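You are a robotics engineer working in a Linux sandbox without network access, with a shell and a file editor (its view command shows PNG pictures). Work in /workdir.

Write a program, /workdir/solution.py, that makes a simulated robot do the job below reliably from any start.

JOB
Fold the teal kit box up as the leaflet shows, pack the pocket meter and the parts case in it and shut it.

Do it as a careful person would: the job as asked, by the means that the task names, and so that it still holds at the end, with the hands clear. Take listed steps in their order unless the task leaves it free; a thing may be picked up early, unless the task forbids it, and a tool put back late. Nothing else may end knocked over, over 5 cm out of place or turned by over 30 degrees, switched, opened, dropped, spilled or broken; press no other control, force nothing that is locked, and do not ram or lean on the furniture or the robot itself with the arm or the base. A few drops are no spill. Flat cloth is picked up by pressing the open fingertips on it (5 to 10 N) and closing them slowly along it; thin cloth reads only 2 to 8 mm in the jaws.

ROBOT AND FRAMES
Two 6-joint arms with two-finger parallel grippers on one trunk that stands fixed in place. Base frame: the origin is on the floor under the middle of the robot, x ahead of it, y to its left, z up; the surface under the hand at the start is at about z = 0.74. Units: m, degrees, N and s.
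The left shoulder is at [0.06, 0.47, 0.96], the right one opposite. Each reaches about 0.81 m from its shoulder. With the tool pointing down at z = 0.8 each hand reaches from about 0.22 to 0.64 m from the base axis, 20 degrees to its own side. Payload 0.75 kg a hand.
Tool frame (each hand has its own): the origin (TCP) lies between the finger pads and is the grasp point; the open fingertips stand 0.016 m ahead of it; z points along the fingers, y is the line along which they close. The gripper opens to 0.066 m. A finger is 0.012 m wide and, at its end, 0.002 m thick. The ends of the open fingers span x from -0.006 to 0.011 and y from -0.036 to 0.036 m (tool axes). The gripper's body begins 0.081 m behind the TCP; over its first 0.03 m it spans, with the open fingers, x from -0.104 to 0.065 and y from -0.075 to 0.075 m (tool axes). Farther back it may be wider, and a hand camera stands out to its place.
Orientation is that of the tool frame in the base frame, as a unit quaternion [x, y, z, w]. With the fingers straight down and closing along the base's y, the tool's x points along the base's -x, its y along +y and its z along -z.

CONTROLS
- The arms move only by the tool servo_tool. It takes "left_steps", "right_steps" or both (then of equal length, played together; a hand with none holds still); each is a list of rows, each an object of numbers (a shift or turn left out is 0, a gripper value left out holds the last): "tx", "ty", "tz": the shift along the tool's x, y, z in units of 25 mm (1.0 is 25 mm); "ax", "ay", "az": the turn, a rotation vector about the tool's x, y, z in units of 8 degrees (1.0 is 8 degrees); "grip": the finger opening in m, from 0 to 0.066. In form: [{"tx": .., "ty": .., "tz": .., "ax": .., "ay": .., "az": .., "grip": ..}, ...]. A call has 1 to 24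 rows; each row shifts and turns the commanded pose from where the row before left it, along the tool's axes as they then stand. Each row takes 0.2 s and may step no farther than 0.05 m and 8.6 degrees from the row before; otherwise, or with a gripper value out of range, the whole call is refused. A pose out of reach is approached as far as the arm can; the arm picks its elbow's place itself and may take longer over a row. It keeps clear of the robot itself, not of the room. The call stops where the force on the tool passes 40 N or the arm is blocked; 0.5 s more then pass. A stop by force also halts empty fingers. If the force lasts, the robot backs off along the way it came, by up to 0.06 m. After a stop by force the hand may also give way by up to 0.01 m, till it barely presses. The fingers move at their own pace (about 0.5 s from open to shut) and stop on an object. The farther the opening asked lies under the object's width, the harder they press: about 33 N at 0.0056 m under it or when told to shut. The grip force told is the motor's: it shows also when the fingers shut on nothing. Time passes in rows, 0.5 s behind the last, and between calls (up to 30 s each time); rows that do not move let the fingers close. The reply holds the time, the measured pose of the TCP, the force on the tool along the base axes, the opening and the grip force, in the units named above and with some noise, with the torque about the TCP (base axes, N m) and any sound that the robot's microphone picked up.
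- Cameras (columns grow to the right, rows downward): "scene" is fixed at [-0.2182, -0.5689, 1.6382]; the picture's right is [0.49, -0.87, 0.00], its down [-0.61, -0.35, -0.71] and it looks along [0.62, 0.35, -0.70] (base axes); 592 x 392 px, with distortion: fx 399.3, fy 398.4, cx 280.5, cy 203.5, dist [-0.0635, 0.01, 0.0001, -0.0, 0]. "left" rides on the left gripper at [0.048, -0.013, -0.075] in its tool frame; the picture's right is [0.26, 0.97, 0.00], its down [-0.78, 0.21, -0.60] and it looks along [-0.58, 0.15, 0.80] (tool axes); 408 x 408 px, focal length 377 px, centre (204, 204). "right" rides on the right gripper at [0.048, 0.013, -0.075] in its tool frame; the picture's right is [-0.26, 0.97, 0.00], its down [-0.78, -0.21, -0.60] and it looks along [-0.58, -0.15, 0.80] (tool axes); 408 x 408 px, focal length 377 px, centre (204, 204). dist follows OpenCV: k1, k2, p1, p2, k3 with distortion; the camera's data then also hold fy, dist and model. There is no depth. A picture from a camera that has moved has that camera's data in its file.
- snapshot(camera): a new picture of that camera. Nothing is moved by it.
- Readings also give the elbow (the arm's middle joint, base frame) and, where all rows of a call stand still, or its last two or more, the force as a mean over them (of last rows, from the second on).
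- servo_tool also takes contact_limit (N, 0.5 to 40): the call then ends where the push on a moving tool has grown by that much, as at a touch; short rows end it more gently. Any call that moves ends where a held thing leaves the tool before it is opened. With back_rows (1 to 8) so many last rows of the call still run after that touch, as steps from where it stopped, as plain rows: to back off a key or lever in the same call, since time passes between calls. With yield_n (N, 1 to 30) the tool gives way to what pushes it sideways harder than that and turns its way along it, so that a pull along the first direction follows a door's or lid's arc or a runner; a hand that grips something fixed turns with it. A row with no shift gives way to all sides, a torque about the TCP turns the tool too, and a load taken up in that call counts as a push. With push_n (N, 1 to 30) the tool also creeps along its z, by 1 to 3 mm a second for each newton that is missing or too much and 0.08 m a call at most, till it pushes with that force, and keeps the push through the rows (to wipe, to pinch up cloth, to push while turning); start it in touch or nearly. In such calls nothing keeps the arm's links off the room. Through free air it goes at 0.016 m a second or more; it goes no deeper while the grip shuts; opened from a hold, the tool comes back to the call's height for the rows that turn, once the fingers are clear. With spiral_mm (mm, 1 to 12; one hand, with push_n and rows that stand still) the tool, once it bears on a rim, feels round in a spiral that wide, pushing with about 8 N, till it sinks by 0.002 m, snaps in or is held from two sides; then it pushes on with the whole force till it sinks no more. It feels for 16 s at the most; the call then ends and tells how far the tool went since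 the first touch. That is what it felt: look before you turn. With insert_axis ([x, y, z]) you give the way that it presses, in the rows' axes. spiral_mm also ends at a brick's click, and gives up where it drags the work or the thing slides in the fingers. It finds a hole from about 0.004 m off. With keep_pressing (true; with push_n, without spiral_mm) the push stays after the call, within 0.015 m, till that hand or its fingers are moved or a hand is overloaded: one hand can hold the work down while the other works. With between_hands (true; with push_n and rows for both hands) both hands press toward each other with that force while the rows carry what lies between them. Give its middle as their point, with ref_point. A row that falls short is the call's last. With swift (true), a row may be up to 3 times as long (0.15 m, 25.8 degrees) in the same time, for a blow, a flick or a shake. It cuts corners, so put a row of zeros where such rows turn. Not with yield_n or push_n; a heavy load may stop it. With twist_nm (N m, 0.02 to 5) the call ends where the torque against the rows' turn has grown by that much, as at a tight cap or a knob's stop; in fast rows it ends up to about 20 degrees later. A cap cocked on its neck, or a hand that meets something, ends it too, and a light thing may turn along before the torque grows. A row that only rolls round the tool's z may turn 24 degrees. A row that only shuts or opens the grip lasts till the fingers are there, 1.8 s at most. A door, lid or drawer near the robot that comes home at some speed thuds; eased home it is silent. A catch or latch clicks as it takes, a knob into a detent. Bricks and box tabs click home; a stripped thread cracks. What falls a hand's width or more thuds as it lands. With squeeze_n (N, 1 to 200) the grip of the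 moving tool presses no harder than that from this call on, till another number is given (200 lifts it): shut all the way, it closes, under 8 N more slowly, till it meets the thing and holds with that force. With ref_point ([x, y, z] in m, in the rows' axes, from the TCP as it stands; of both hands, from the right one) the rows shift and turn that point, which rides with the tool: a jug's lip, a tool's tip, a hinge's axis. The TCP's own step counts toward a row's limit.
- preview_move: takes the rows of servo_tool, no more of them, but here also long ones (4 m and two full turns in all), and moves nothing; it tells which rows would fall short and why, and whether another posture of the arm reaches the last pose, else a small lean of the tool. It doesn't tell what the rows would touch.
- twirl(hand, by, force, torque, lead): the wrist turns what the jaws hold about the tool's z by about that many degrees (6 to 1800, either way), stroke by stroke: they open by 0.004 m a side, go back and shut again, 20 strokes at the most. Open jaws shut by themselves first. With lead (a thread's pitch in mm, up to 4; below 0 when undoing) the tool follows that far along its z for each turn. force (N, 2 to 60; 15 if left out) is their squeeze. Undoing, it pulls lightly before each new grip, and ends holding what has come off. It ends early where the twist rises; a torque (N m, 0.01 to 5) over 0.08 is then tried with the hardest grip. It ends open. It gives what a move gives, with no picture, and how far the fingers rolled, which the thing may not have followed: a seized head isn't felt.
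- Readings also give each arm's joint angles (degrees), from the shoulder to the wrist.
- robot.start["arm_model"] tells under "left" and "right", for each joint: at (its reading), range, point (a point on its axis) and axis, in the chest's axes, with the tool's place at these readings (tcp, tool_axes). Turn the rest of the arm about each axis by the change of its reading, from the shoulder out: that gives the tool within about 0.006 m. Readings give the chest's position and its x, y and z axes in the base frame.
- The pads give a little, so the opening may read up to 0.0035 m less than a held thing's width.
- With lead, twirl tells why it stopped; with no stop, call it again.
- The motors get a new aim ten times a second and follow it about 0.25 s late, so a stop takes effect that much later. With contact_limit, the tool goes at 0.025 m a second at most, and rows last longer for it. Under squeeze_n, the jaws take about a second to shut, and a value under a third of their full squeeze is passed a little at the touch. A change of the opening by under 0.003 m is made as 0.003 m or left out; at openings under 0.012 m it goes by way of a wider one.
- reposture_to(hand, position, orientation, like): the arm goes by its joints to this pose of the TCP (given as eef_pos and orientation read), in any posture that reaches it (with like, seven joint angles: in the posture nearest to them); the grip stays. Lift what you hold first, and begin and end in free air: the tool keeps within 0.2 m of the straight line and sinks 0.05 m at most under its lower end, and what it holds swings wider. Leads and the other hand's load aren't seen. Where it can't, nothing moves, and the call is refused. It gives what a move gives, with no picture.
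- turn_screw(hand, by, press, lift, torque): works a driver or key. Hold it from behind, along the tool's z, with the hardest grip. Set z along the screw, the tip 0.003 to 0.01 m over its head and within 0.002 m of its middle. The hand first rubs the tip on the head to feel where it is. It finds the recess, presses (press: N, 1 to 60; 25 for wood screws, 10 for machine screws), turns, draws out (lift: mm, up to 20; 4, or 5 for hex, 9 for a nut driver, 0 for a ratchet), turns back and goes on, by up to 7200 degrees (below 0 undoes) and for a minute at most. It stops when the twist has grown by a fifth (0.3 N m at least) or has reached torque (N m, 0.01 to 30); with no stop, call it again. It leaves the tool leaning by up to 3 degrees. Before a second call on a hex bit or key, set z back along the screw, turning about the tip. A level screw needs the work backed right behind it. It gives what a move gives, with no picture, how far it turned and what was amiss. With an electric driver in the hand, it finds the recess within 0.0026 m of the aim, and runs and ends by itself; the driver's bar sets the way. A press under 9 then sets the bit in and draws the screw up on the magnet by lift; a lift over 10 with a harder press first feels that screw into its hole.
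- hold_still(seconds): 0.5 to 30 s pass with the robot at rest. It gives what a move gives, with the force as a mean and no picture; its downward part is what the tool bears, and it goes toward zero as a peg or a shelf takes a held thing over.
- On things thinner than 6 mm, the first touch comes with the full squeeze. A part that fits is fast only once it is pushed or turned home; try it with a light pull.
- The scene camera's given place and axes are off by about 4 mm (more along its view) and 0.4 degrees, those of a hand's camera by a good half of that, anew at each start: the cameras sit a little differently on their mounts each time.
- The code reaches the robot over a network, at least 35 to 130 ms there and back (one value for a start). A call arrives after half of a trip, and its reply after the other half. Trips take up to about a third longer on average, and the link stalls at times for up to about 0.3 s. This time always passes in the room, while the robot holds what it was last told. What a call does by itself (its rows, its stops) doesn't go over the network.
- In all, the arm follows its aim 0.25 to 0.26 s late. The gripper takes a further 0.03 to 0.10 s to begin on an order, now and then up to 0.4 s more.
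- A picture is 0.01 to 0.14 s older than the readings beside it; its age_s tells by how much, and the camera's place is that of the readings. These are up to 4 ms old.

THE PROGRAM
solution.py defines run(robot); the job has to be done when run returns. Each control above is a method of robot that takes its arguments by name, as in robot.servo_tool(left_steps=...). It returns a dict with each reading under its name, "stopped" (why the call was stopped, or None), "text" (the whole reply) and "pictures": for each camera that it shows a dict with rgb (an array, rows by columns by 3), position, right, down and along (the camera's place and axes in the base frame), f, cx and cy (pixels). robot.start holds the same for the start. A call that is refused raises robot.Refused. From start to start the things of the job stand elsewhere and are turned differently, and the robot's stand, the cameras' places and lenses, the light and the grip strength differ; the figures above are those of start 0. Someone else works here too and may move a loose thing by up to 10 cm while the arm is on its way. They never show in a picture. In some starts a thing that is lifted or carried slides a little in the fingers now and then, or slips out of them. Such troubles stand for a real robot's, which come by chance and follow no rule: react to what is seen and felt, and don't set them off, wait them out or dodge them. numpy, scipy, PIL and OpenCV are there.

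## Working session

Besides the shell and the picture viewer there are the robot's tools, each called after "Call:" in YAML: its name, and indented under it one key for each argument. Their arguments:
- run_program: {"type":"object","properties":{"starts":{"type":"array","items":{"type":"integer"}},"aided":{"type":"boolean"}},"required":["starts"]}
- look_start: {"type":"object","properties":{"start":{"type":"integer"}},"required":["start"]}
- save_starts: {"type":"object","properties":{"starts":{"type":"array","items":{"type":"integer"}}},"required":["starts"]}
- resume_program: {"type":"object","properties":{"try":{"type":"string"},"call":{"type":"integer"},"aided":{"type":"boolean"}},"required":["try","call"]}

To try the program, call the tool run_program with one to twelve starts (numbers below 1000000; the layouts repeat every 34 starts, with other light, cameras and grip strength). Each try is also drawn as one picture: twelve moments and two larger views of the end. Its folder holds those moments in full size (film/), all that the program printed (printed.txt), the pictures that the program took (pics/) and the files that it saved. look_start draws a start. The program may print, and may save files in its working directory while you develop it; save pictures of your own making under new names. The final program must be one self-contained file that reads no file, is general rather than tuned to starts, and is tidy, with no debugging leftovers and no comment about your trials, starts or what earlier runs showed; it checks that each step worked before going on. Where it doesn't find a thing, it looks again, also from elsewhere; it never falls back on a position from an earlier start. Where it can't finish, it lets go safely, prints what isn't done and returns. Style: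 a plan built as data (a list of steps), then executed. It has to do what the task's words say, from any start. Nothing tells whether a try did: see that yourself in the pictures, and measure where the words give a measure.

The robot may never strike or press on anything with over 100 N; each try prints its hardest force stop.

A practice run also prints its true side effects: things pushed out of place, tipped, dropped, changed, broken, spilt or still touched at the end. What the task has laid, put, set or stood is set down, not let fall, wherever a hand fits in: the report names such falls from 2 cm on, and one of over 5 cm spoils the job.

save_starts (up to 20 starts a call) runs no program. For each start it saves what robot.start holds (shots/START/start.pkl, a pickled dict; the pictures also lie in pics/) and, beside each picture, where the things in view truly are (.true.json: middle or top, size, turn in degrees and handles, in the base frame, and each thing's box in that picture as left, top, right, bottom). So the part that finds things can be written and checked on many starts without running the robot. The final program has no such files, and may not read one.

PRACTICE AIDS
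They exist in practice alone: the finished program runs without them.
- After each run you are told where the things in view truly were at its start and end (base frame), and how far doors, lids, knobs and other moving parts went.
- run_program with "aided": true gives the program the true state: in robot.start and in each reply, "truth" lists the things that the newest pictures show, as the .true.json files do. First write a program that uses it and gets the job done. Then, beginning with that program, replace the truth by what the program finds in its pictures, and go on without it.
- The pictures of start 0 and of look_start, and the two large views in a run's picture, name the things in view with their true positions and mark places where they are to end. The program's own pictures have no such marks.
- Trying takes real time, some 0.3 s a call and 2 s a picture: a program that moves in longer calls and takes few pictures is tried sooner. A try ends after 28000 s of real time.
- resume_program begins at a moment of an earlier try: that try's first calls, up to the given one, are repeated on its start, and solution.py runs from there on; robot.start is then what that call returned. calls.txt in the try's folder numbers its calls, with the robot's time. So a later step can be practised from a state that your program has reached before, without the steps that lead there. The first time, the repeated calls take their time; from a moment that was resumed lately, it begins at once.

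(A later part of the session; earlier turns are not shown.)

```bash
cd /workdir; ./o 056 0; ./o 056 2 | sed -n '/^14 /,$p'
```

```text
== /workdir/runs/056_start0
0 #0 0s find the blank
   calibrate 12 [0.3 0.5 0.5 0.4 0.3 0.4 0.4 0.4 0.4 0.3 0.5 0.3]
   survey pose [417 -3] -10.6 err [3.0 0.7] 0.4 
      left [1.1 0.1 -0.7 -2.8 0.7 4.8] [0.4 1.1 -0.7 -1.0 1.8 0.8] [-0.2 0.1 0.0]
      right [-0.1 -0.2 -0.2 1.1 -0.9 2.2] [-0.4 -1.0 -1.9 -1.2 -0.8 0.9] [0.2 -0.5 0.0]
1 #40 127s find the parts case
   found parts case #47 [579 -280] 26 err [5.8 2.9] 0 z 0.748 tilt 0
2 #47 136s find the pocket meter
   found pocket meter #51 [437 295] 27 err [1.7 0.0] 0 z 0.748 tilt 0
3 #51 143s put the pocket meter out of the way
   act #51
   found pocket meter #65 [541 345] -90 err [0.3 0.8] 0 z 0.748 tilt 0
4 #65 161s put the parts case out of the way
   found parts case #68 [578 -281] 26 err [5.1 2.4] -0 z 0.748 tilt 0
5 #68 168s slide the blank within reach
   look #71 239/245 0.2s pose [417 -4] -10.3 err [2.7 0.5] 0.7 
   act #71
   look #85 190/193 0.1s pose [403 103] -0.5 err [3.5 2.6] 0.5 
6 #85 210s put the pocket meter out of the way
   found pocket meter #87 [544 348] -90 err [3.0 4.1] 0 z 0.748 tilt 0
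7 #87 212s put the parts case out of the way
   found parts case #90 [578 -281] 26 err [4.8 2.4] 0 z 0.748 tilt 0
8 #90 221s prise up the near side
   look #96 121/126 0.8s pose [400 100] -0.4 err [2.0 0.2] 0.6 
   act #96
   look #104 143/149 0.8s pose [401 101] -0.6 err [2.6 2.1] 0.4 
   act #104
   look #112 130/136 0.8s pose [402 101] -1.1 err [2.6 2.4] 0.9 ns=12 nbe=10/0
9 #112 265s raise the near side
   act #112
   look #120 168/171 0.7s pose [405 97] -2.7 err [4.4 -0.8] 0.3 ns=85/87 nfe=-11 nbe=10/-12
10 #120 314s slide the blank within reach
   look #124 239/254 0.2s pose [404 100] -2.4 err [3.4 1.6] 0.6 ns=87 nfe=-12 nbe=10/-12
   act #124
   look #136 143/157 0.2s pose [358 101] -0.0 err [3.8 2.5] -0.0 ns=87 nfe=-12 nbe=10/-11
11 #136 350s prise up the far side
   look #142 151/159 0.9s pose [358 100] -0.1 err [3.9 1.3] -0.1 ns=87 nfe=-13/-12 nbe=10/-11
   act #142
   look #150 142/148 0.8s pose [356 102] 0.9 err [4.4 0.9] -0.1 fs=10 ns=87 nfe=-14/-11 nbe=10/-11
12 #150 384s raise the far side
   act #150
   look #158 155/161 0.7s pose [355 102] 0.8 err [2.6 2.4] -0.2 fs=87 ffe=-13 fbe=0/-13 ns=87 nfe=-14/-11 nbe=10/-11
13 #158 433s slide the blank within reach
   look #162 195/224 0.1s pose [355 102] 1.4 err [2.8 2.3] 0.4 fs=89 ffe=-13 fbe=0/-13 ns=87 nfe=-14/-11 nbe=10?
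   act #162
   look #174 152/168 0.1s pose [377 18] -0.7 err [3.9 2.1] 0.3 fs=87/85 ffe=-14 ns=87 nfe=-14/-11 nbe=10/-11
14 #174 468s fold in the far front ear
   look #180 147/176 0.9s pose [380 17] -0.4 err [5.0 -0.6] 0.6 fs=86 ffe=-13? fbe=0/-13 ns=86 nfe=-11 nbe=10/-11
   act #180
   look #189 176/200 0.8s pose [377 19] -0.4 err [2.3 0.6] 0.6 fs=85 ffe=89 fbe=0/-13 ns=87 nfe=-11? nbe=10/-11
15 #189 513s fold in the near front ear
   act #189
   look #197 153/177 0.8s pose [374 19] 0.2 err [2.2 0.5] 0.2 fs=85 ffe=89 fbe=-0/-13 ns=88 nfe=92? nbe=10/-11
16 #197 545s fold in the far back ear
   look #204 147/160 0.8s pose [378 19] 0.1 err [4.8 1.4] 0.1 fs=86 ffe=90 fbe=-13 ns=88 nfe=92 nbe=-12
   act #204
   look #213 172/180 0.8s pose [377 18] 0.5 err [3.4 -0.1] 0.5 fs=86 ffe=90 fbe=88 ns=88 nfe=92 nbe=-12
17 #213 595s fold in the near back ear
   act #213
   look #221 159/165 0.9s pose [377 19] 0.1 err [4.3 0.6] 0.1 fs=86 ffe=89 fbe=89 ns=88 nfe=92 nbe=91
18 #221 626s prise up the front
   >> #226 stopped in row 3 (right hand): the force on the tool passed its limit at 40 N (the readings are from after the stop); the commanded pose is now the me
   !! prise up the front: the move was stopped: stopped in row 3 (right hand): the force on the tool passed its limit at 40 N (the readi
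   look #235 156/164 1.9s pose [376 18] 0.3 err [4.5 0.4] 0.3 fs=86 ffe=90 fbe=89 ns=86 nfe=92 nbe=91/88
   act #235
   look #243 193/201 1.1s pose [376 17] -0.1 err [3.7 0.4] 0.9 fw=10 fs=86 ffe=90 fbe=89 ns=86 nfe=92 nbe=90/88
19 #243 673s roll the front over the ears
   act #243
   look #255 111/115 1.2s pose [377 13] -0.5 err [4.2 -2.9] 0.5 fw=87/90 wt=79/77 iw=95/102 fs=90 ffe=90 fbe=89 ns=89 nfe=92/90 nbe=90/88
20 #255 703s lock the front
   act #256
   >> #261 heard: click, click
   look #264 185/189 1.7s pose [377 15] -0.6 err [2.3 -0.4] 0.4 fw=89 wt=90 iw=90 fs=90? ffe=90 fbe=90? ns=90 nfe=92/90 nbe=91?
21 #264 724s prise up the lid
   look #269 180/186 0.7s pose [382 14] -1.1 err [7.4 0.2] -0.1 fw=89 wt=90 iw=90 fs=91 ffe=90 fbe=91 ns=91 nfe=92/90 nbe=91/88
   act #269
   look #277 149/156 0.7s pose [383 14] -0.8 err [5.8 -0.4] 0.2 fw=89 wt=90 iw=90 lid=2 fs=91 ffe=90 fbe=91/89 ns=91 nfe=92/90 nbe=91/88
22 #277 749s raise the lid
   act #277
   look #286 54/76 0.7s pose [383 14] 0.1 err [5.3 1.2] 0.1 fw=89 wt=90 iw=90 bw=17/34 lid=25/6 fs=92/90 ffe=90 fbe=91/89 ns=91 nfe=92/90 nbe=90
23 #286 781s fold in the far wing
   look #288 164/175 1.8s pose [382 13] -0.0 err [4.1 0.0] -0.0 fw=89 wt=90 iw=90 bw=34 lid=6 fs=92/90 ffe=90 fbe=91/89 ns=91/90 nfe=92/90 nbe=90
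   act #288
   look #296 159/167 1.7s pose [380 14] 0.4 err [2.8 2.2] 0.4 fw=89 wt=90 iw=90 bw=35 lid=3 fl=-4 fs=91/90 fwg=88? ffe=90 fbe=90 ns=91 nfe=92/90 nbe=89
24 #296 821s fold in the near wing
   act #296
   look #304 156/162 1.7s pose [382 14] 0.3 err [5.4 1.0] 0.3 fw=89 wt=90 iw=90 bw=34 lid=3 fl=-9/-7 fs=91 fwg=88? ffe=90 fbe=90 ns=90 nwg=86? nfe=92/90 nbe=89
25 #304 856s fold in the flap
   act #304
   look #312 207/212 1.5s pose [384 15] 0.0 err [5.6 2.1] 0.0 fw=89 wt=90 iw=90 bw=9 lid=6 fl=79/81 fs=91 fwg=88? ffe=90 fbe=90 ns=90 nwg=88? nfe=92/90 nbe=89
26 #312 886s pack the pocket meter
   found pocket meter #316 [544 350] 90 err [2.7 6.3] 0 z 0.748 tilt 0
   act #316
   !! pack the pocket meter: the pocket meter is not in the fingers
   found pocket meter #325 [607 367] -90 err [-1.4 2.0] -0 z 0.748 tilt 0
   act #325
   found pocket meter #337 [385 42] -91 err [2.0 -1.7] 0 z 0.751 tilt 0
27 #337 931s pack the parts case
   found parts case #340 [578 -280] 26 err [4.9 2.6] 0 z 0.748 tilt 0
   act #340
   found parts case #354 [385 -20] -90 err [3.6 3.2] 0 z 0.751 tilt 0
28 #354 968s shut the lid
   look #360 190/203 1.1s pose [379 19] -0.3 err [1.9 0.9] -0.3 fw=90 wt=90 iw=90 bw=9 lid=4? fl=79/81 fs=92/90 fwg=88? ffe=90 fbe=89 ns=89 nwg=86 nfe=92/90 nbe=89
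   act #360
   look #375 127/129 1.2s pose [382 22] -0.2 err [4.8 2.8] -0.2 fw=92/90 wt=90 iw=90 bw=90 lid=90/92 fl=90/88 fs=92/90 fwg=90/88 ffe=90 fbe=89? ns=87/90 nwg=90/88 nfe=92/90 nbe=89?
   !! The box is folded, packed and shut.
end #378 1033s real 1207s cpu 69s
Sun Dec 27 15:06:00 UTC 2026
14 #197 524s fold in the far front ear
   look #203 169/180 0.8s pose [379 19] 0.9 err [3.3 2.8] 0.9 fs=88 ffe=-13 ns=88 nfe=-13 nbe=-12
   act #203
   look #212 177/185 0.6s pose [378 19] 1.1 err [1.9 2.8] 0.1 fs=86 ffe=88 fbe=1/-13 ns=88 nfe=-13 nbe=-12
15 #212 569s fold in the near front ear
   act #212
   look #220 153/169 0.8s pose [374 20] 1.7 err [2.0 3.7] -0.3 fs=86 ffe=89 fbe=0/-13 ns=89 nfe=93 nbe=-12
16 #220 600s fold in the far back ear
   look #227 142/153 0.8s pose [375 22] 1.7 err [3.3 6.1] -0.3 fs=88 ffe=89 fbe=-13 ns=89 nfe=93 nbe=-13
   act #227
   look #236 164/182 0.9s pose [374 22] 1.9 err [0.9 4.9] -0.1 fs=88 ffe=90 fbe=88 ns=89 nfe=93 nbe=-13
17 #236 648s fold in the near back ear
   act #236
   look #244 161/172 0.8s pose [371 20] 1.4 err [0.4 4.4] 0.4 fs=88 ffe=89 fbe=89 ns=90 nfe=93 nbe=91
18 #244 680s prise up the front
   >> #249 stopped in row 3 (right hand): the force on the tool passed its limit at 40 N (the readings are from after the stop); the commanded pose is now the me
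   !! prise up the front: the move was stopped: stopped in row 3 (right hand): the force on the tool passed its limit at 40 N (the readi
   look #258 151/156 1.7s pose [372 18] 1.1 err [4.6 4.4] 0.1 fs=87 ffe=89 fbe=89 ns=86 nfe=93/91 nbe=91/86
   act #258
   look #266 166/176 1.7s pose [372 18] 1.1 err [5.1 2.8] 0.1 fw=11 fs=87 ffe=89 fbe=89 ns=85 nfe=92 nbe=90/86
19 #266 726s roll the front over the ears
   act #266
   look #278 98/148 1.7s pose [372 16] 0.7 err [3.7 2.1] 0.7 fw=50/90 wt=0/80 iw=0/99 fs=89 ffe=89 fbe=89 ns=89 nfe=92/90 nbe=90/86
   act #278
   >> #282 heard: click, click
   look #289 113/115 1.6s pose [373 13] 0.3 err [3.9 -0.1] 0.3 fw=87/90 wt=79/81 iw=95/98 fs=89 ffe=89 fbe=89 ns=89 nfe=92/90 nbe=90/86
20 #289 784s lock the front
21 #290 787s prise up the lid
   look #297 182/187 0.7s pose [374 17] 0.2 err [4.1 3.6] 0.2 fw=87/90 wt=79/81 iw=95/98 fs=90 ffe=89 fbe=89 ns=91/90 nfe=92/90 nbe=89/86
   act #297
   look #305 175/184 0.7s pose [374 16] 0.6 err [3.4 2.9] 0.6 fw=87/90 wt=79/81 iw=95/98 lid=5 fs=91 ffe=89 fbe=90 ns=92/90 nfe=92/90 nbe=89/86
22 #305 818s raise the lid
   act #305
   poor track #314 59/109 0.6s
   poor track #315 58/109 0.8s
   look #317 60/64 0.7s pose [377 13] 0.9 err [4.4 -0.7] -0.1 fw=87/90 wt=79/81 iw=95/98 bw=5/29 lid=38/10 fs=90 ffe=89? fbe=89 ns=92/90 nfe=92? nbe=88
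23 #317 855s fold in the far wing
   look #319 169/182 1.7s pose [375 18] 1.5 err [1.6 4.1] 0.5 fw=87/90 wt=79/81 iw=95/98 bw=29 lid=10 fs=90 ffe=89? fbe=90 ns=91/90 nfe=92? nbe=88
   act #319
   look #327 175/182 1.5s pose [375 19] 1.5 err [2.1 4.9] 0.5 fw=87/90 wt=79/81 iw=95/98 bw=31 lid=6 fl=-5 fs=90 fwg=88 ffe=89? fbe=89 ns=91 nfe=92? nbe=88
24 #327 895s fold in the near wing
   act #327
   look #335 171/175 1.9s pose [375 17] 1.6 err [2.4 4.2] 0.6 fw=87/90 wt=79/81 iw=95/98 bw=30 lid=6 fl=-8 fs=91 fwg=88 ffe=89? fbe=89 ns=91 nwg=88 nfe=92? nbe=88
25 #335 930s fold in the flap
   act #335
   look #343 206/212 1.5s pose [376 19] 1.6 err [3.0 5.6] 0.6 fw=87/90 wt=79/81 iw=95/98 bw=6/8 lid=11/8 fl=78/80 fs=90 fwg=89? ffe=89? fbe=89 ns=91/89 nwg=89 nfe=92/90 nbe=88
26 #343 961s pack the pocket meter
   found pocket meter #347 [541 348] -90 err [-0.2 7.9] 0 z 0.748 tilt 0
   act #347
   found pocket meter #359 [377 47] -88 err [2.9 2.6] 1 z 0.751 tilt 0
27 #359 989s pack the parts case
   found parts case #362 [521 -369] 1 err [5.2 4.5] 0 z 0.748 tilt 0
   act #362
   found parts case #375 [376 -20] -88 err [0.9 6.6] 0 z 0.751 tilt 0
28 #375 1021s shut the lid
   look #381 208/224 1.2s pose [375 22] 1.5 err [1.6 6.9] 0.5 fw=89/90 wt=79/81 iw=95/98 bw=6/8 lid=10/7 fl=78/80 fs=91/89 fwg=89 ffe=89? fbe=89 ns=88 nwg=87 nfe=92? nbe=88
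   act #381
   poor track #396 65/137 1.2s
   poor track #397 85/182 1.1s
   poor track #399 35/132 0.8s
   look #400 111/142 1.4s pose [382 50] 0.8 err [4.7 3.5] -1.2 fw=89 wt=79/82 iw=95/97 bw=54/51 lid=44 fl=86/81 fs=91/89 fwg=90/87 ffe=89? fbe=89 ns=87/89 nwg=90/88 nfe=92/90 nbe=88/90
   act #406
   look #420 158/168 1.2s pose [388 62] 5.1 err [1.3 8.9] 0.1 fw=91 wt=79/91 iw=95/89 bw=88 lid=92 fl=90/88 fs=91/89 fwg=90/88 ffe=89? fbe=89 ns=87/90 nwg=90/88 nfe=92? nbe=88/89
   !! The box is folded, packed and shut.
end #423 1147s real 1437s cpu 83s
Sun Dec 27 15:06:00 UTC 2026
```

```bash
cd /workdir; ./o 056 3 | sed -n '/^14 /,$p'; ./o 056 4 | sed -n '/^18 /,$p'
```

```text
14 #194 497s fold in the far front ear
   look #200 144/169 0.8s pose [381 25] -0.3 err [3.5 -2.9] -0.3 fs=88 ffe=-11? fbe=-1/-11 ns=86 nfe=-11 nbe=-12
   act #200
   look #209 174/190 0.8s pose [381 25] -0.6 err [2.4 -2.9] -0.6 fs=88 ffe=90 fbe=-1/-11 ns=87 nfe=-11? nbe=-12
15 #209 544s fold in the near front ear
   act #209
   look #217 156/179 0.9s pose [381 25] -0.4 err [2.9 -2.9] -0.4 fs=88 ffe=90 fbe=-1/-11 ns=88 nfe=91? nbe=-12
16 #217 576s fold in the far back ear
   look #224 144/161 0.8s pose [383 25] -0.5 err [4.2 -2.3] -0.5 fs=88 ffe=90 fbe=-11 ns=88 nfe=91 nbe=-11
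   act #224
   look #233 175/186 0.8s pose [385 23] -0.3 err [3.9 -1.9] -0.3 fs=87 ffe=91 fbe=88 ns=88 nfe=91 nbe=-11
17 #233 627s fold in the near back ear
   act #233
   look #241 158/171 0.7s pose [384 23] -0.6 err [3.7 -2.5] -0.6 fs=87 ffe=90 fbe=88 ns=88 nfe=91 nbe=90
18 #241 658s prise up the front
   look #248 154/164 2.0s pose [385 22] -0.7 err [3.6 -3.1] -0.7 fs=87 ffe=91/89 fbe=88 ns=88 nfe=92 nbe=90
   act #248
   look #256 196/203 1.8s pose [385 21] -1.0 err [3.6 -2.9] -0.0 fw=12 fs=87 ffe=91 fbe=88 ns=88 nfe=92 nbe=90
19 #256 694s roll the front over the ears
   act #256
   >> #261 stopped in row 3 (left hand): the held thing left the tool; the commanded pose is now the measured one
   >> #265 heard: click, click
   look #270 104/106 1.8s pose [385 18] -1.2 err [2.3 -6.6] -0.2 fw=89 wt=79 iw=95/99 fs=89 ffe=91 fbe=89 ns=89 nfe=92/90 nbe=90
20 #270 728s lock the front
21 #271 732s prise up the lid
   look #278 188/196 0.8s pose [386 21] -1.2 err [4.2 -2.9] -0.2 fw=89 wt=79 iw=95/99 fs=90 ffe=91 fbe=89 ns=90 nfe=92/90 nbe=91
   act #278
   look #286 162/170 0.7s pose [387 20] -1.1 err [3.7 -3.5] -0.1 fw=89 wt=79 iw=95/99 lid=5 fs=90 ffe=91 fbe=89 ns=90 nfe=92/90 nbe=91
22 #286 762s raise the lid
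   act #286
   poor track #295 52/88 0.7s
   poor track #296 51/91 0.8s
   look #298 57/66 0.7s pose [387 21] -0.8 err [4.3 -3.0] 0.2 fw=89 wt=79 iw=95/99 bw=4/31 lid=38/9 fs=89 ffe=91? fbe=89 ns=89 nfe=92? nbe=90
23 #298 800s fold in the far wing
   look #300 163/174 1.6s pose [387 21] -1.0 err [3.5 -3.2] -0.0 fw=89 wt=79 iw=95/99 bw=31 lid=9 fs=89 ffe=91? fbe=89 ns=90 nfe=92? nbe=90
   act #300
   look #308 173/178 1.8s pose [385 20] -1.8 err [3.8 -1.9] 0.2 fw=89 wt=79 iw=95/99 bw=31 lid=4 fl=-5 fs=90 fwg=86 ffe=91? fbe=89 ns=90 nfe=92? nbe=90
24 #308 840s fold in the near wing
   act #308
   look #316 172/176 1.6s pose [385 21] -2.1 err [3.1 -2.2] -0.1 fw=89 wt=79 iw=95/99 bw=25 lid=6 fl=-9 fs=90 fwg=86 ffe=91? fbe=89 ns=90 nwg=89 nfe=92? nbe=90
25 #316 876s fold in the flap
   act #316
   look #324 196/201 1.6s pose [386 22] -2.1 err [3.7 -1.3] -0.1 fw=89 wt=79 iw=95/99 bw=7 lid=8/6 fl=78/81 fs=90 fwg=86 ffe=91? fbe=88 ns=90 nwg=90 nfe=92? nbe=90
26 #324 908s pack the pocket meter
   found pocket meter #328 [520 375] 0 err [5.7 -4.7] -1 z 0.748 tilt 0
   act #328
   found pocket meter #340 [390 48] 88 err [2.2 -3.9] 0 z 0.751 tilt 0
27 #340 938s pack the parts case
   found parts case #343 [500 -358] 0 err [1.7 -2.9] 0 z 0.748 tilt 0
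   act #343
   found parts case #356 [384 -16] -93 err [4.2 0.3] -1 z 0.751 tilt 0
28 #356 969s shut the lid
   look #362 203/210 1.1s pose [386 21] -1.8 err [3.8 -1.5] 0.2 fw=90 wt=79 iw=95/99 bw=7 lid=7/6 fl=78/81 fs=90/89 fwg=86? ffe=91? fbe=88 ns=88 nwg=88 nfe=92? nbe=89
   act #362
   look #377 118/158 1.1s pose [395 45] 0.1 err [5.5 -15.3] 0.1 fw=90 wt=79/82 iw=95/98 bw=70/50 lid=26/44 fl=92/81 fs=90/89 fwg=90/85 ffe=91? fbe=88 ns=87 nwg=90/88 nfe=92? nbe=89
   act #383
   poor track #397 29/133 1.4s
   poor track #398 3/84 1.5s
   poor track #400 28/151 1.4s
   poor track #401 24/109 0.8s
   poor track #403 19/113 1.1s
   poor track #404 12/112 1.2s
   poor track #406 28/155 1.1s
   poor track #407 22/80 1.2s
   !! shut the lid: the box cannot be made out
   poor track #414 19/156 1.3s
   poor track #415 58/133 1.1s
   poor track #417 33/153 1.1s
   poor track #418 22/125 1.3s
   poor track #420 14/102 0.9s
   poor track #421 7/108 1.3s
   poor track #423 33/146 1.1s
   poor track #424 23/83 1.2s
   !! shut the lid: the box cannot be made out
   poor track #431 15/161 1.1s
   poor track #432 2/31 1.1s
   poor track #434 30/149 1.2s
   poor track #435 22/113 1.3s
   poor track #437 15/105 1.1s
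   poor track #438 6/111 1.1s
   poor track #440 33/147 1.1s
   poor track #441 20/52 1.0s
   !! shut the lid: the box cannot be made out
   !! Not done: shut the lid
end #444 1184s real 1481s cpu 110s
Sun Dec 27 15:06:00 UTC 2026
18 #222 626s prise up the front
   look #229 163/169 1.9s pose [378 16] 0.1 err [-0.3 -4.7] 0.1 fs=86 ffe=90 fbe=88 ns=86 nfe=92 nbe=90
   act #229
   look #237 168/174 1.8s pose [376 16] -0.4 err [-2.0 -4.2] -0.4 fw=10 fs=86 ffe=90 fbe=88 ns=86 nfe=91 nbe=90
19 #237 661s roll the front over the ears
   act #237
   >> #242 stopped in row 3 (left hand): the held thing left the tool; the commanded pose is now the measured one
   >> #246 heard: click, click
   look #251 109/151 1.5s pose [376 15] -0.6 err [-3.3 -4.9] -0.6 fw=50/90 wt=0/80 iw=0/99 fs=88 ffe=90 fbe=88 ns=88 nfe=91/90 nbe=90
   act #251
   look #262 120/120 1.7s pose [376 13] -0.9 err [-3.6 -7.3] -0.9 fw=88 wt=80 iw=95/98 fs=89 ffe=90 fbe=88 ns=89 nfe=91/90 nbe=90
20 #262 721s lock the front
   act #263
   look #272 181/218 1.8s pose [373 18] -0.8 err [-4.8 -0.8] -0.8 fw=50/89 wt=0/89 iw=0/90 fs=90 ffe=91 fbe=88? ns=90? nfe=92/90 nbe=90?
   act #272
   look #278 180/185 1.6s pose [373 14] -1.1 err [-4.9 -5.9] -1.1 fw=90 wt=89 iw=90 fs=90? ffe=91 fbe=89? ns=89 nfe=92/90 nbe=90?
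   act #278
   look #284 188/191 1.7s pose [373 15] -0.9 err [-4.9 -5.3] -0.9 fw=90 wt=89 iw=90 fs=90 ffe=91 fbe=89? ns=90? nfe=92/90 nbe=91?
   !! Not done: lock the front; prise up the lid; raise the lid; fold in the far wing; fold in the near wing; fold in the flap; pack the
end #285 769s real 841s cpu 59s
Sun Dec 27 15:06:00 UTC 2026
```

View /workdir/runs/056_start0/film.png

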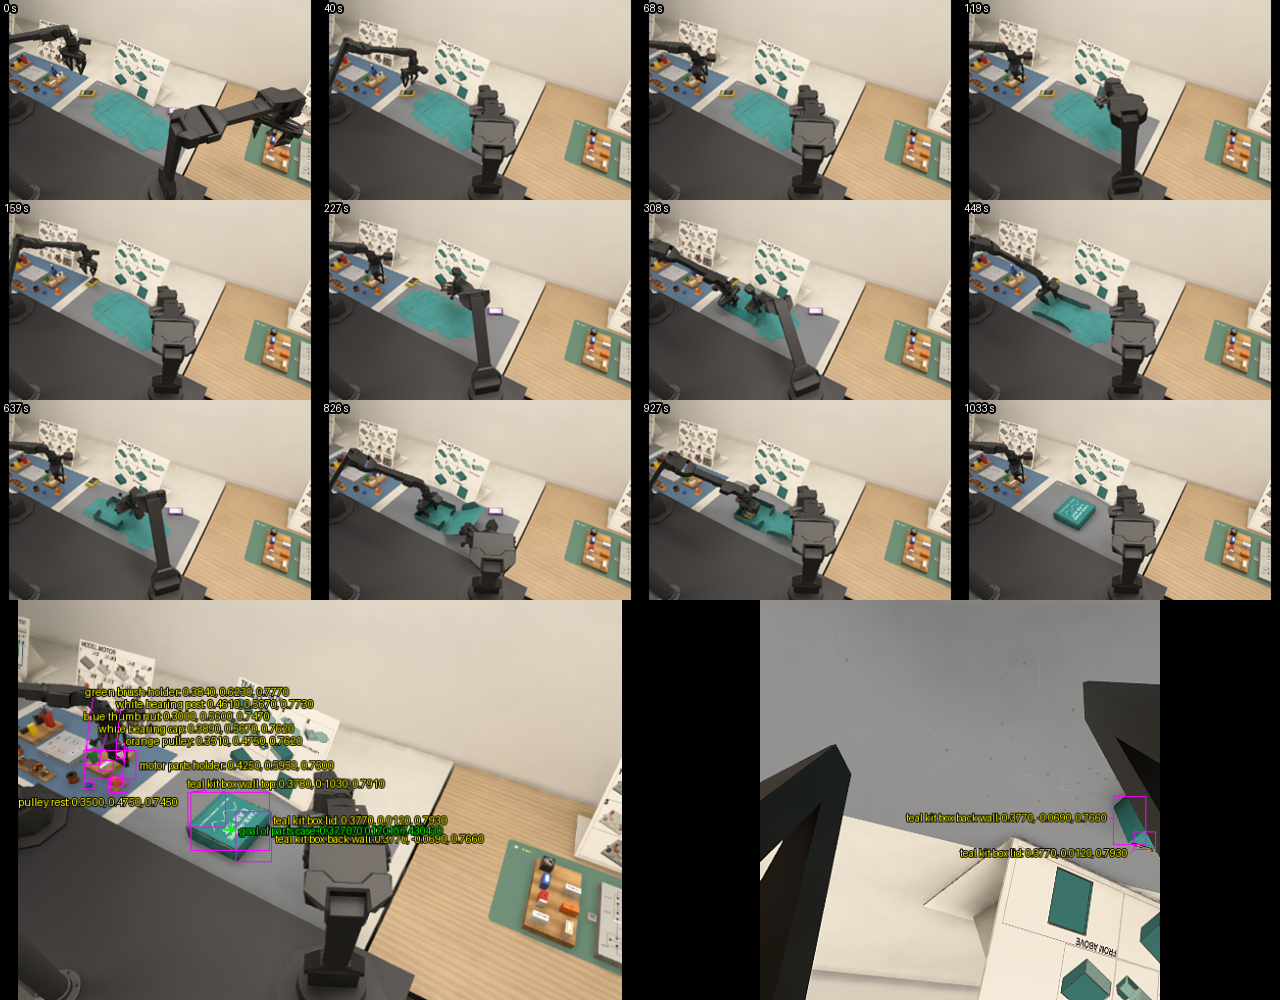

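```bash
cd /workdir; sed -n '/^18 #/,/^19 #/p' runs/056_start0/verb.txt | cut -c1-200 | head -20; sed -n '/^26 #/,/^27 #/p' runs/056_start0/verb.txt | cut -c1-150; sed -n '/^28 #/,$p' runs/056_start0/verb.txt | cut -c1-260
```

```text
18 #221 626s prise up the front
#222 629s release/rise l tip [-0.7 160.4 83.3] err [0.3 -1.3 0.1] F [0 0 -9] w65.9 q [-41 18 113 -6 35 21] | [0.373 0.018 0.   ] fs=85 ffe=88 fbe=89 ns=87 nfe=91 nbe=91
#223 632s home/fly l tip [-43.8 311.7 180.2] err [3.1 0.2 0.2] F [11 -5 -0] w65.9 q [-27 -11 127 -0 54 11] | [0.373 0.018 0.   ] fs=85 fbe=89 nbe=91
#224 637s press_on/fly r tip [-1.0 -24.9 76.1] err [-1.1 1.3 -0.2] F [3 2 6] w0.0 q [46 35 96 57 32 90] | [0.373 0.018 0.   ] fs=85 ffe=88 fbe=89 ns=87 nfe=91 nbe=91
#225 638s press_on/move r tip [-0.8 -26.7 15.7] err [-0.9 -0.5 0.5] F [-9 -10 6] w0.0 q [46 42 95 67 29 77] | [0.373 0.018 0.   ] fs=85 ffe=88 fbe=89 ns=87 nfe=91 nbe=91
   >> #226 stopped in row 3 (right hand): the force on the tool passed its limit at 40 N (the readings are from after the stop); the commanded pose is now the me
#226 639s press_on/move r tip [-1.1 -29.4 5.6] err [-1.2 -3.3 0.4] F [-0 0 1] w0.0 q [46 43 95 68 28 75] | [0.372 0.018 0.   ] fs=85 ffe=88 fbe=89 ns=87 nfe=91 nbe=91
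   !! prise up the front: the move was stopped: stopped in row 3 (right hand): the force on the tool passed its limit at 40 N (the readi
#227 642s perform/withdraw l tip [-46.2 315.9 230.4] err [2.1 1.2 0.2] F [1 1 -9] w65.9 q [-27 -15 121 1 64 10] | [0.373 0.018 0.   ] fs=85 ffe=88 fbe=89 ns=87 nfe=91 nbe=91
#228 645s perform/withdraw r tip [-4.0 -48.0 105.6] err [-2.4 0.8 -4.4] F [-3 -1 -9] w14.8 q [45 29 99 49 35 96] | [0.371 0.017 0.   ] fs=85 ffe=88 fbe=89 ns=85 nfe=91 nbe=88
#229 646s home/fly l tip [-46.7 311.0 176.6] err [0.1 -0.4 -3.4] F [3 1 6] w65.9 q [-27 -11 128 0 53 10] | [0.371 0.017 0.   ] fs=85 ffe=88 fbe=89 ns=85 nfe=91 nbe=88
#231 648s press_on/fly r tip [-0.0 -26.1 76.2] err [-0.2 0.1 -0.0] F [-9 -11 5] w0.0 q [46 34 96 56 32 91] | [0.371 0.017 0.   ] fs=85 ffe=88 fbe=89 ns=85 nfe=91 nbe=88
#232 650s press_on/move r tip [-0.4 -25.3 15.8] err [-0.6 0.9 0.6] F [-8 -10 7] w0.0 q [46 42 95 67 28 77] | [0.371 0.017 0.   ] fs=85 ffe=88 fbe=89 ns=85 nfe=91 nbe=88
#233 651s press_on/move r tip [-0.8 -27.8 5.0] err [-0.9 -1.6 -0.2] F [-7 -11 26] w0.0 q [46 44 95 68 28 75] | [0.371 0.018 0.   ] fs=85 ffe=88 fbe=89 ns=85 nfe=91 nbe=88
#234 656s view/fly l tip [-4.6 218.1 162.4] err [1.8 -0.3 0.7] F [-12 0 3] w65.9 q [-8 23 116 -65 78 -15] | [0.372 0.018 0.   ] fs=85 ffe=88 fbe=89 ns=85 nfe=91 nbe=88
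   look #235 156/164 1.9s pose [376 18] 0.3 err [4.5 0.4] 0.3 fs=86 ffe=90 fbe=89 ns=86 nfe=92 nbe=91/88
   act #235
#236 661s approach/fly l tip [-0.8 172.3 43.4] err [-0.8 0.9 -0.5] F [-10 8 5] w49.9 q [-39 26 108 -8 41 -35] | [0.372 0.018 0.   ] fs=85 ffe=88 fbe=89 ns=85 nfe=91 nbe=88
#237 662s approach/move l tip [-2.8 172.1 7.8] err [-2.8 0.7 -1.1] F [2 -2 6] w49.9 q [-39 30 109 -10 36 -33] | [0.372 0.018 0.   ] fs=85 ffe=88 fbe=89 ns=85 nfe=91 nbe=88
#238 664s prise_front/prise l tip [-1.7 172.8 4.4] err [-1.7 1.4 3.5] F [-5 5 26] w50.7 q [-39 31 109 -9 35 -34] | [0.371 0.018 0.   ] fs=85 ffe=88 fbe=89 ns=85 nfe=91 nbe=88
26 #312 886s pack the pocket meter
#313 890s release/rise l tip [-5.1 21.5 84.7] err [0.9 -1.1 1.7] F [-2 1 -8] w65.9 q [-52 38 77 -6 56 39] | [0.378 0.013 0.   ] fw=89 wt=89 iw=90 bw=1
#314 892s home/fly r tip [-53.0 -344.4 179.6] err [0.6 0.7 -0.4] F [12 5 0] w65.9 q [26 -11 127 2 55 -18] | [0.378 0.013 0.   ] fw=89 wt=89 iw=90 bw=1
#315 894s view/fly l tip [106.5 360.8 190.8] err [2.7 1.5 2.7] F [15 -8 -2] w65.9 q [-28 20 91 35 76 50] | [0.378 0.013 0.   ] bw=10 lid=4 fl=81 fwg=8
   found pocket meter #316 [544 350] 90 err [2.7 6.3] 0 z 0.748 tilt 0
   act #316
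#317 899s carry/fly l tip [160.9 335.2 75.3] err [0.8 0.1 -0.2] F [-17 4 2] w65.9 q [-15 38 78 3 64 -19] | [0.378 0.013 0.   ] wt=89 bw=10 lid=4 fl=81
#319 901s carry/move l tip [160.8 335.5 6.2] err [0.7 0.4 0.7] F [3 -1 5] w65.9 q [-15 45 80 3 55 -19] | [0.378 0.013 0.   ] fw=89 wt=89 lid=4 fl=81 f
#320 902s pack/carry l tip [160.9 335.3 4.9] err [0.8 0.2 -0.6] F [9 -3 -1] w46.0 q [-15 45 80 3 55 -19] | [0.378 0.013 0.   ] fw=89 wt=89 lid=4 fl=81
   !! pack the pocket meter: the pocket meter is not in the fingers
#321 906s perform/withdraw l tip [160.6 336.5 109.3] err [-0.2 1.2 -0.7] F [-1 1 -9] w60.8 q [-15 35 77 3 68 -19] | [0.378 0.013 0.   ] bw=10 lid=4 fl
#322 908s perform/withdraw r tip [-55.4 -347.5 231.6] err [1.2 0.3 1.2] F [0 1 -10] w65.9 q [26 -15 121 1 65 -17] | [0.378 0.013 0.   ] fw=89 wt=89 li
#323 910s home/fly r tip [-54.1 -345.0 179.1] err [-0.5 0.1 -0.9] F [1 -0 8] w65.9 q [26 -11 127 2 55 -18] | [0.378 0.013 0.   ] bw=10 lid=4 fl=81 fwg
#324 911s view/fly l tip [92.3 346.3 184.2] err [-0.6 0.6 -2.0] F [13 -3 -4] w65.9 q [-8 27 77 -13 90 -11] | [0.378 0.013 0.   ] bw=10 lid=4 fl=81 fwg
   found pocket meter #325 [607 367] -90 err [-1.4 2.0] -0 z 0.748 tilt 0
   act #325
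#326 914s carry/fly l tip [222.3 351.8 75.3] err [-0.7 -0.0 -0.2] F [2 0 5] w65.9 q [-13 38 78 7 49 -19] | [0.378 0.013 0.   ] bw=10 lid=4 fl=81 fwg=8
#328 915s carry/move l tip [223.3 353.6 5.7] err [0.3 1.8 0.2] F [4 -1 5] w65.9 q [-13 46 80 8 40 -21] | [0.378 0.013 0.   ] bw=10 lid=4 fl=81 fwg=87 
#329 916s pack/carry l tip [223.7 352.5 5.7] err [0.6 0.7 0.2] F [-3 1 -2] w51.1 q [-13 46 79 7 40 -20] | [0.378 0.013 0.   ] bw=10 lid=4 fl=81 fwg=87
#330 918s carry/move l tip [223.6 350.4 79.4] err [0.5 -1.4 -1.1] F [-2 -0 -9] w51.1 q [-13 38 78 6 49 -18] | [0.378 0.013 0.   ] bw=10 lid=4 fl=81 fw
#331 923s carry/fly l tip [-2.5 29.5 77.0] err [-2.5 1.5 -3.5] F [-9 15 1] w51.1 q [-59 39 77 17 57 -69] | [0.378 0.013 0.   ] fw=89 wt=89 iw=90 bw=10
#332 925s carry/move l tip [-1.2 28.7 14.3] err [-1.2 0.7 -1.2] F [3 -4 4] w51.1 q [-59 45 79 19 49 -72] | [0.378 0.013 0.   ] fw=89 wt=89 iw=90 bw=10
#333 926s carry/move l tip [-0.5 29.4 7.4] err [-0.5 1.4 -0.6] F [-5 11 6] w51.1 q [-59 46 79 19 49 -73] | [0.378 0.014 0.   ] fw=89 wt=89 iw=90 bw=10
#334 927s pack/carry l tip [-0.1 27.6 7.7] err [-0.1 -0.4 -0.8] F [-1 1 -3] w58.1 q [-59 46 79 19 48 -73] | [0.377 0.018 0.   ] fw=89 wt=89 iw=90 bw=1
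#335 929s carry/rise l tip [-1.6 26.4 103.9] err [-1.6 -1.6 0.4] F [-0 1 -9] w58.1 q [-59 36 76 17 60 -69] | [0.377 0.018 0.   ] fw=89 wt=89 iw=90 bw=
#336 931s view/fly l tip [-52.2 79.8 185.5] err [0.4 -2.3 2.2] F [13 -13 -2] w65.9 q [-44 27 79 -23 81 -22] | [0.377 0.018 0.   ] fw=89 wt=89 iw=90 li
   found pocket meter #337 [385 42] -91 err [2.0 -1.7] 0 z 0.751 tilt 0
27 #337 931s pack the parts case
28 #354 968s shut the lid
#355 972s home/fly r tip [-53.8 -344.3 179.5] err [-0.2 0.8 -0.5] F [12 7 1] w65.9 q [26 -11 127 2 55 -17] | [0.377 0.018 0.   ] fw=89 wt=89 iw=90 lid=4 fl=81 fwg=87 nwg=87 nfe=90
#356 975s press_on/fly l tip [1.3 78.0 126.5] err [1.3 -0.7 0.0] F [-9 10 2] w0.0 q [-41 22 100 -32 42 67] | [0.377 0.018 0.   ] fw=89 wt=89 iw=90 lid=4 fl=81 fs=90 ffe=90 fbe=89 ns=89 nwg=87 nfe=90 nbe=89
#357 976s press_on/move l tip [-0.6 80.1 63.9] err [-0.6 1.5 -1.6] F [4 -2 6] w0.0 q [-41 29 104 -39 34 77] | [0.377 0.018 0.   ] fw=89 wt=89 iw=90 bw=10 fl=81 fs=90 ffe=90 fbe=89 ns=89 nwg=87 nfe=90 nbe=89
#358 977s press_on/move l tip [-3.3 81.8 54.9] err [-3.3 3.2 -0.6] F [3 -1 22] w0.0 q [-41 30 104 -39 34 78] | [0.377 0.018 0.   ] fw=90 wt=89 iw=90 bw=10 fl=81 fs=90 ffe=90 fbe=89 ns=89 nwg=87 nfe=90 nbe=89
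#359 979s view/fly r tip [-125.2 -165.5 290.8] err [0.2 1.0 3.0] F [-10 -9 -7] w65.9 q [44 -6 104 25 73 31] | [0.377 0.018 0.   ] fw=90 wt=89 iw=90 bw=10 fl=81 fs=90 ffe=90 fbe=89 ns=89 nwg=87 nfe=90 nbe=89
   look #360 190/203 1.1s pose [379 19] -0.3 err [1.9 0.9] -0.3 fw=90 wt=90 iw=90 bw=9 lid=4? fl=79/81 fs=92/90 fwg=88? ffe=90 fbe=89 ns=89 nwg=86 nfe=92/90 nbe=89
   act #360
#361 984s approach/fly r tip [-0.7 -352.3 107.8] err [-0.7 -0.2 1.6] F [3 0 6] w0.0 q [-3 13 131 59 55 46] | [0.377 0.018 0.   ] fw=90 wt=89 iw=90 lid=4 fl=81 fs=90 ffe=90 fbe=89 ns=89 nwg=87 nfe=90 nbe=89
#362 987s approach/move r tip [-0.1 -331.7 7.3] err [-0.1 0.4 1.1] F [-9 -2 8] w0.0 q [1 32 130 77 47 23] | [0.377 0.018 0.   ] fw=90 wt=89 iw=90 lid=4 fl=81 fs=90 fwg=87 ffe=90 fbe=89 ns=89 nwg=87 nfe=90
#365 999s act/shut_lid r tip [1.0 9.6 63.1] err [1.0 -2.2 -6.5] F [-8 -13 6] w0.0 q [49 39 92 67 27 84] | [0.377 0.018 0.   ] fw=90 wt=89 iw=90 bw=90 lid=84 fl=95 fs=90 fwg=88 ffe=90 ns=89 nwg=88 nfe=90
#365 999s act/shut_lid l tip [2.7 81.8 53.2] err [-1.6 6.9 -2.3] F [2 2 13] w0.0 q [-41 30 104 -38 34 78] | [0.377 0.018 0.   ] fw=90 wt=89 iw=90 bw=90 lid=84 fl=95 fs=90 fwg=88 ffe=90 ns=89 nwg=88 nfe=90
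#366 1001s act/shut_lid l tip [0.7 120.4 101.7] err [0.7 0.4 1.7] F [10 -9 -6] w0.0 q [-36 20 110 -38 39 79] | [0.377 0.018 0.   ] fw=89 wt=89 iw=90 bw=90 lid=85 fl=94 fs=90 fwg=88 fbe=90 ns=89 nwg=88 nbe=91
#367 1002s act/shut_lid r tip [1.4 31.1 49.6] err [1.4 -2.4 -6.7] F [-9 -12 9] w0.0 q [50 44 87 64 27 88] | [0.377 0.019 0.   ] fw=89 wt=89 iw=90 bw=90 lid=92 fl=88 fs=90 fwg=88 ffe=90 ns=90 nwg=88 nfe=90
#369 1015s shut_lid/rise r tip [1.8 36.0 159.2] err [1.8 2.5 3.0] F [-2 -1 -8] w0.0 q [50 33 84 46 34 111] | [0.377 0.019 0.   ] fw=89 wt=89 iw=90 bw=90 lid=92 fl=88 fs=90 fwg=88 ffe=90 ns=90 nwg=88 nfe=90
#370 1019s home/fly r tip [-47.3 -348.7 179.9] err [0.1 0.5 -0.1] F [12 7 -2] w65.9 q [26 -11 127 2 55 -18] | [0.377 0.019 0.   ] fw=89 wt=89 iw=90 bw=90 lid=92 fl=88 fs=90 fwg=88 ffe=90 ns=90 nwg=88 nfe=90
#371 1020s press_on/fly l tip [-1.1 79.1 125.3] err [-1.1 0.4 -1.2] F [-12 10 -1] w0.0 q [-41 21 102 -32 42 68] | [0.377 0.019 0.   ] fw=89 wt=89 iw=90 bw=90 lid=92 fl=88 fs=90 fwg=88 ffe=90 ns=90 nwg=88 nfe=90
#372 1022s press_on/move l tip [-0.4 79.5 67.0] err [-0.4 0.8 1.5] F [3 -2 5] w0.0 q [-41 28 105 -39 34 78] | [0.377 0.019 0.   ] fw=89 wt=89 iw=90 bw=90 lid=92 fl=88 fs=90 fwg=88 ffe=90 ns=90 nwg=88 nfe=90
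#373 1023s press_on/move l tip [-3.2 82.4 53.9] err [-3.2 3.7 -1.6] F [2 -1 22] w0.0 q [-41 29 105 -40 34 79] | [0.377 0.019 0.   ] fw=90 wt=89 iw=90 bw=90 lid=92 fl=88 fs=90 fwg=88 ffe=90 ns=90 nwg=88 nfe=90
#374 1025s view/fly r tip [-124.3 -170.3 285.1] err [1.2 0.3 -1.3] F [-8 -11 -8] w65.9 q [49 -1 96 16 81 22] | [0.377 0.019 0.   ] fw=90 wt=89 iw=90 bw=90 lid=92 fl=88 fs=90 fwg=88 ffe=90 ns=90 nwg=88 nfe=90
   look #375 127/129 1.2s pose [382 22] -0.2 err [4.8 2.8] -0.2 fw=92/90 wt=90 iw=90 bw=90 lid=90/92 fl=90/88 fs=92/90 fwg=90/88 ffe=90 fbe=89? ns=87/90 nwg=90/88 nfe=92/90 nbe=89?
   !! The box is folded, packed and shut.
#376 1028s release/rise l tip [-3.3 75.4 137.1] err [-0.5 -0.4 1.6] F [-2 1 -10] w0.0 q [-41 20 102 -31 43 67] | [0.377 0.019 0.   ] fw=89 wt=89 iw=91 bw=87 lid=91 fl=88 fs=90 fwg=88 ffe=90 ns=90 nwg=88 nfe=90
#377 1031s home/fly l tip [-49.9 306.4 182.4] err [2.9 -1.6 2.4] F [11 -7 -1] w65.9 q [-27 -11 127 -0 53 11] | [0.377 0.019 0.   ] fw=89 wt=89 iw=91 bw=87 fl=88 ffe=90 nfe=90 nbe=89
#378 1033s home/fly r tip [-51.3 -350.2 180.8] err [-0.6 1.7 0.8] F [12 7 1] w65.9 q [26 -11 127 2 56 -17] | [0.377 0.019 0.   ] fw=89 wt=89 iw=91 bw=87 fl=88 ffe=90 nfe=90
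end #378 1033s real 1207s cpu 69s
```

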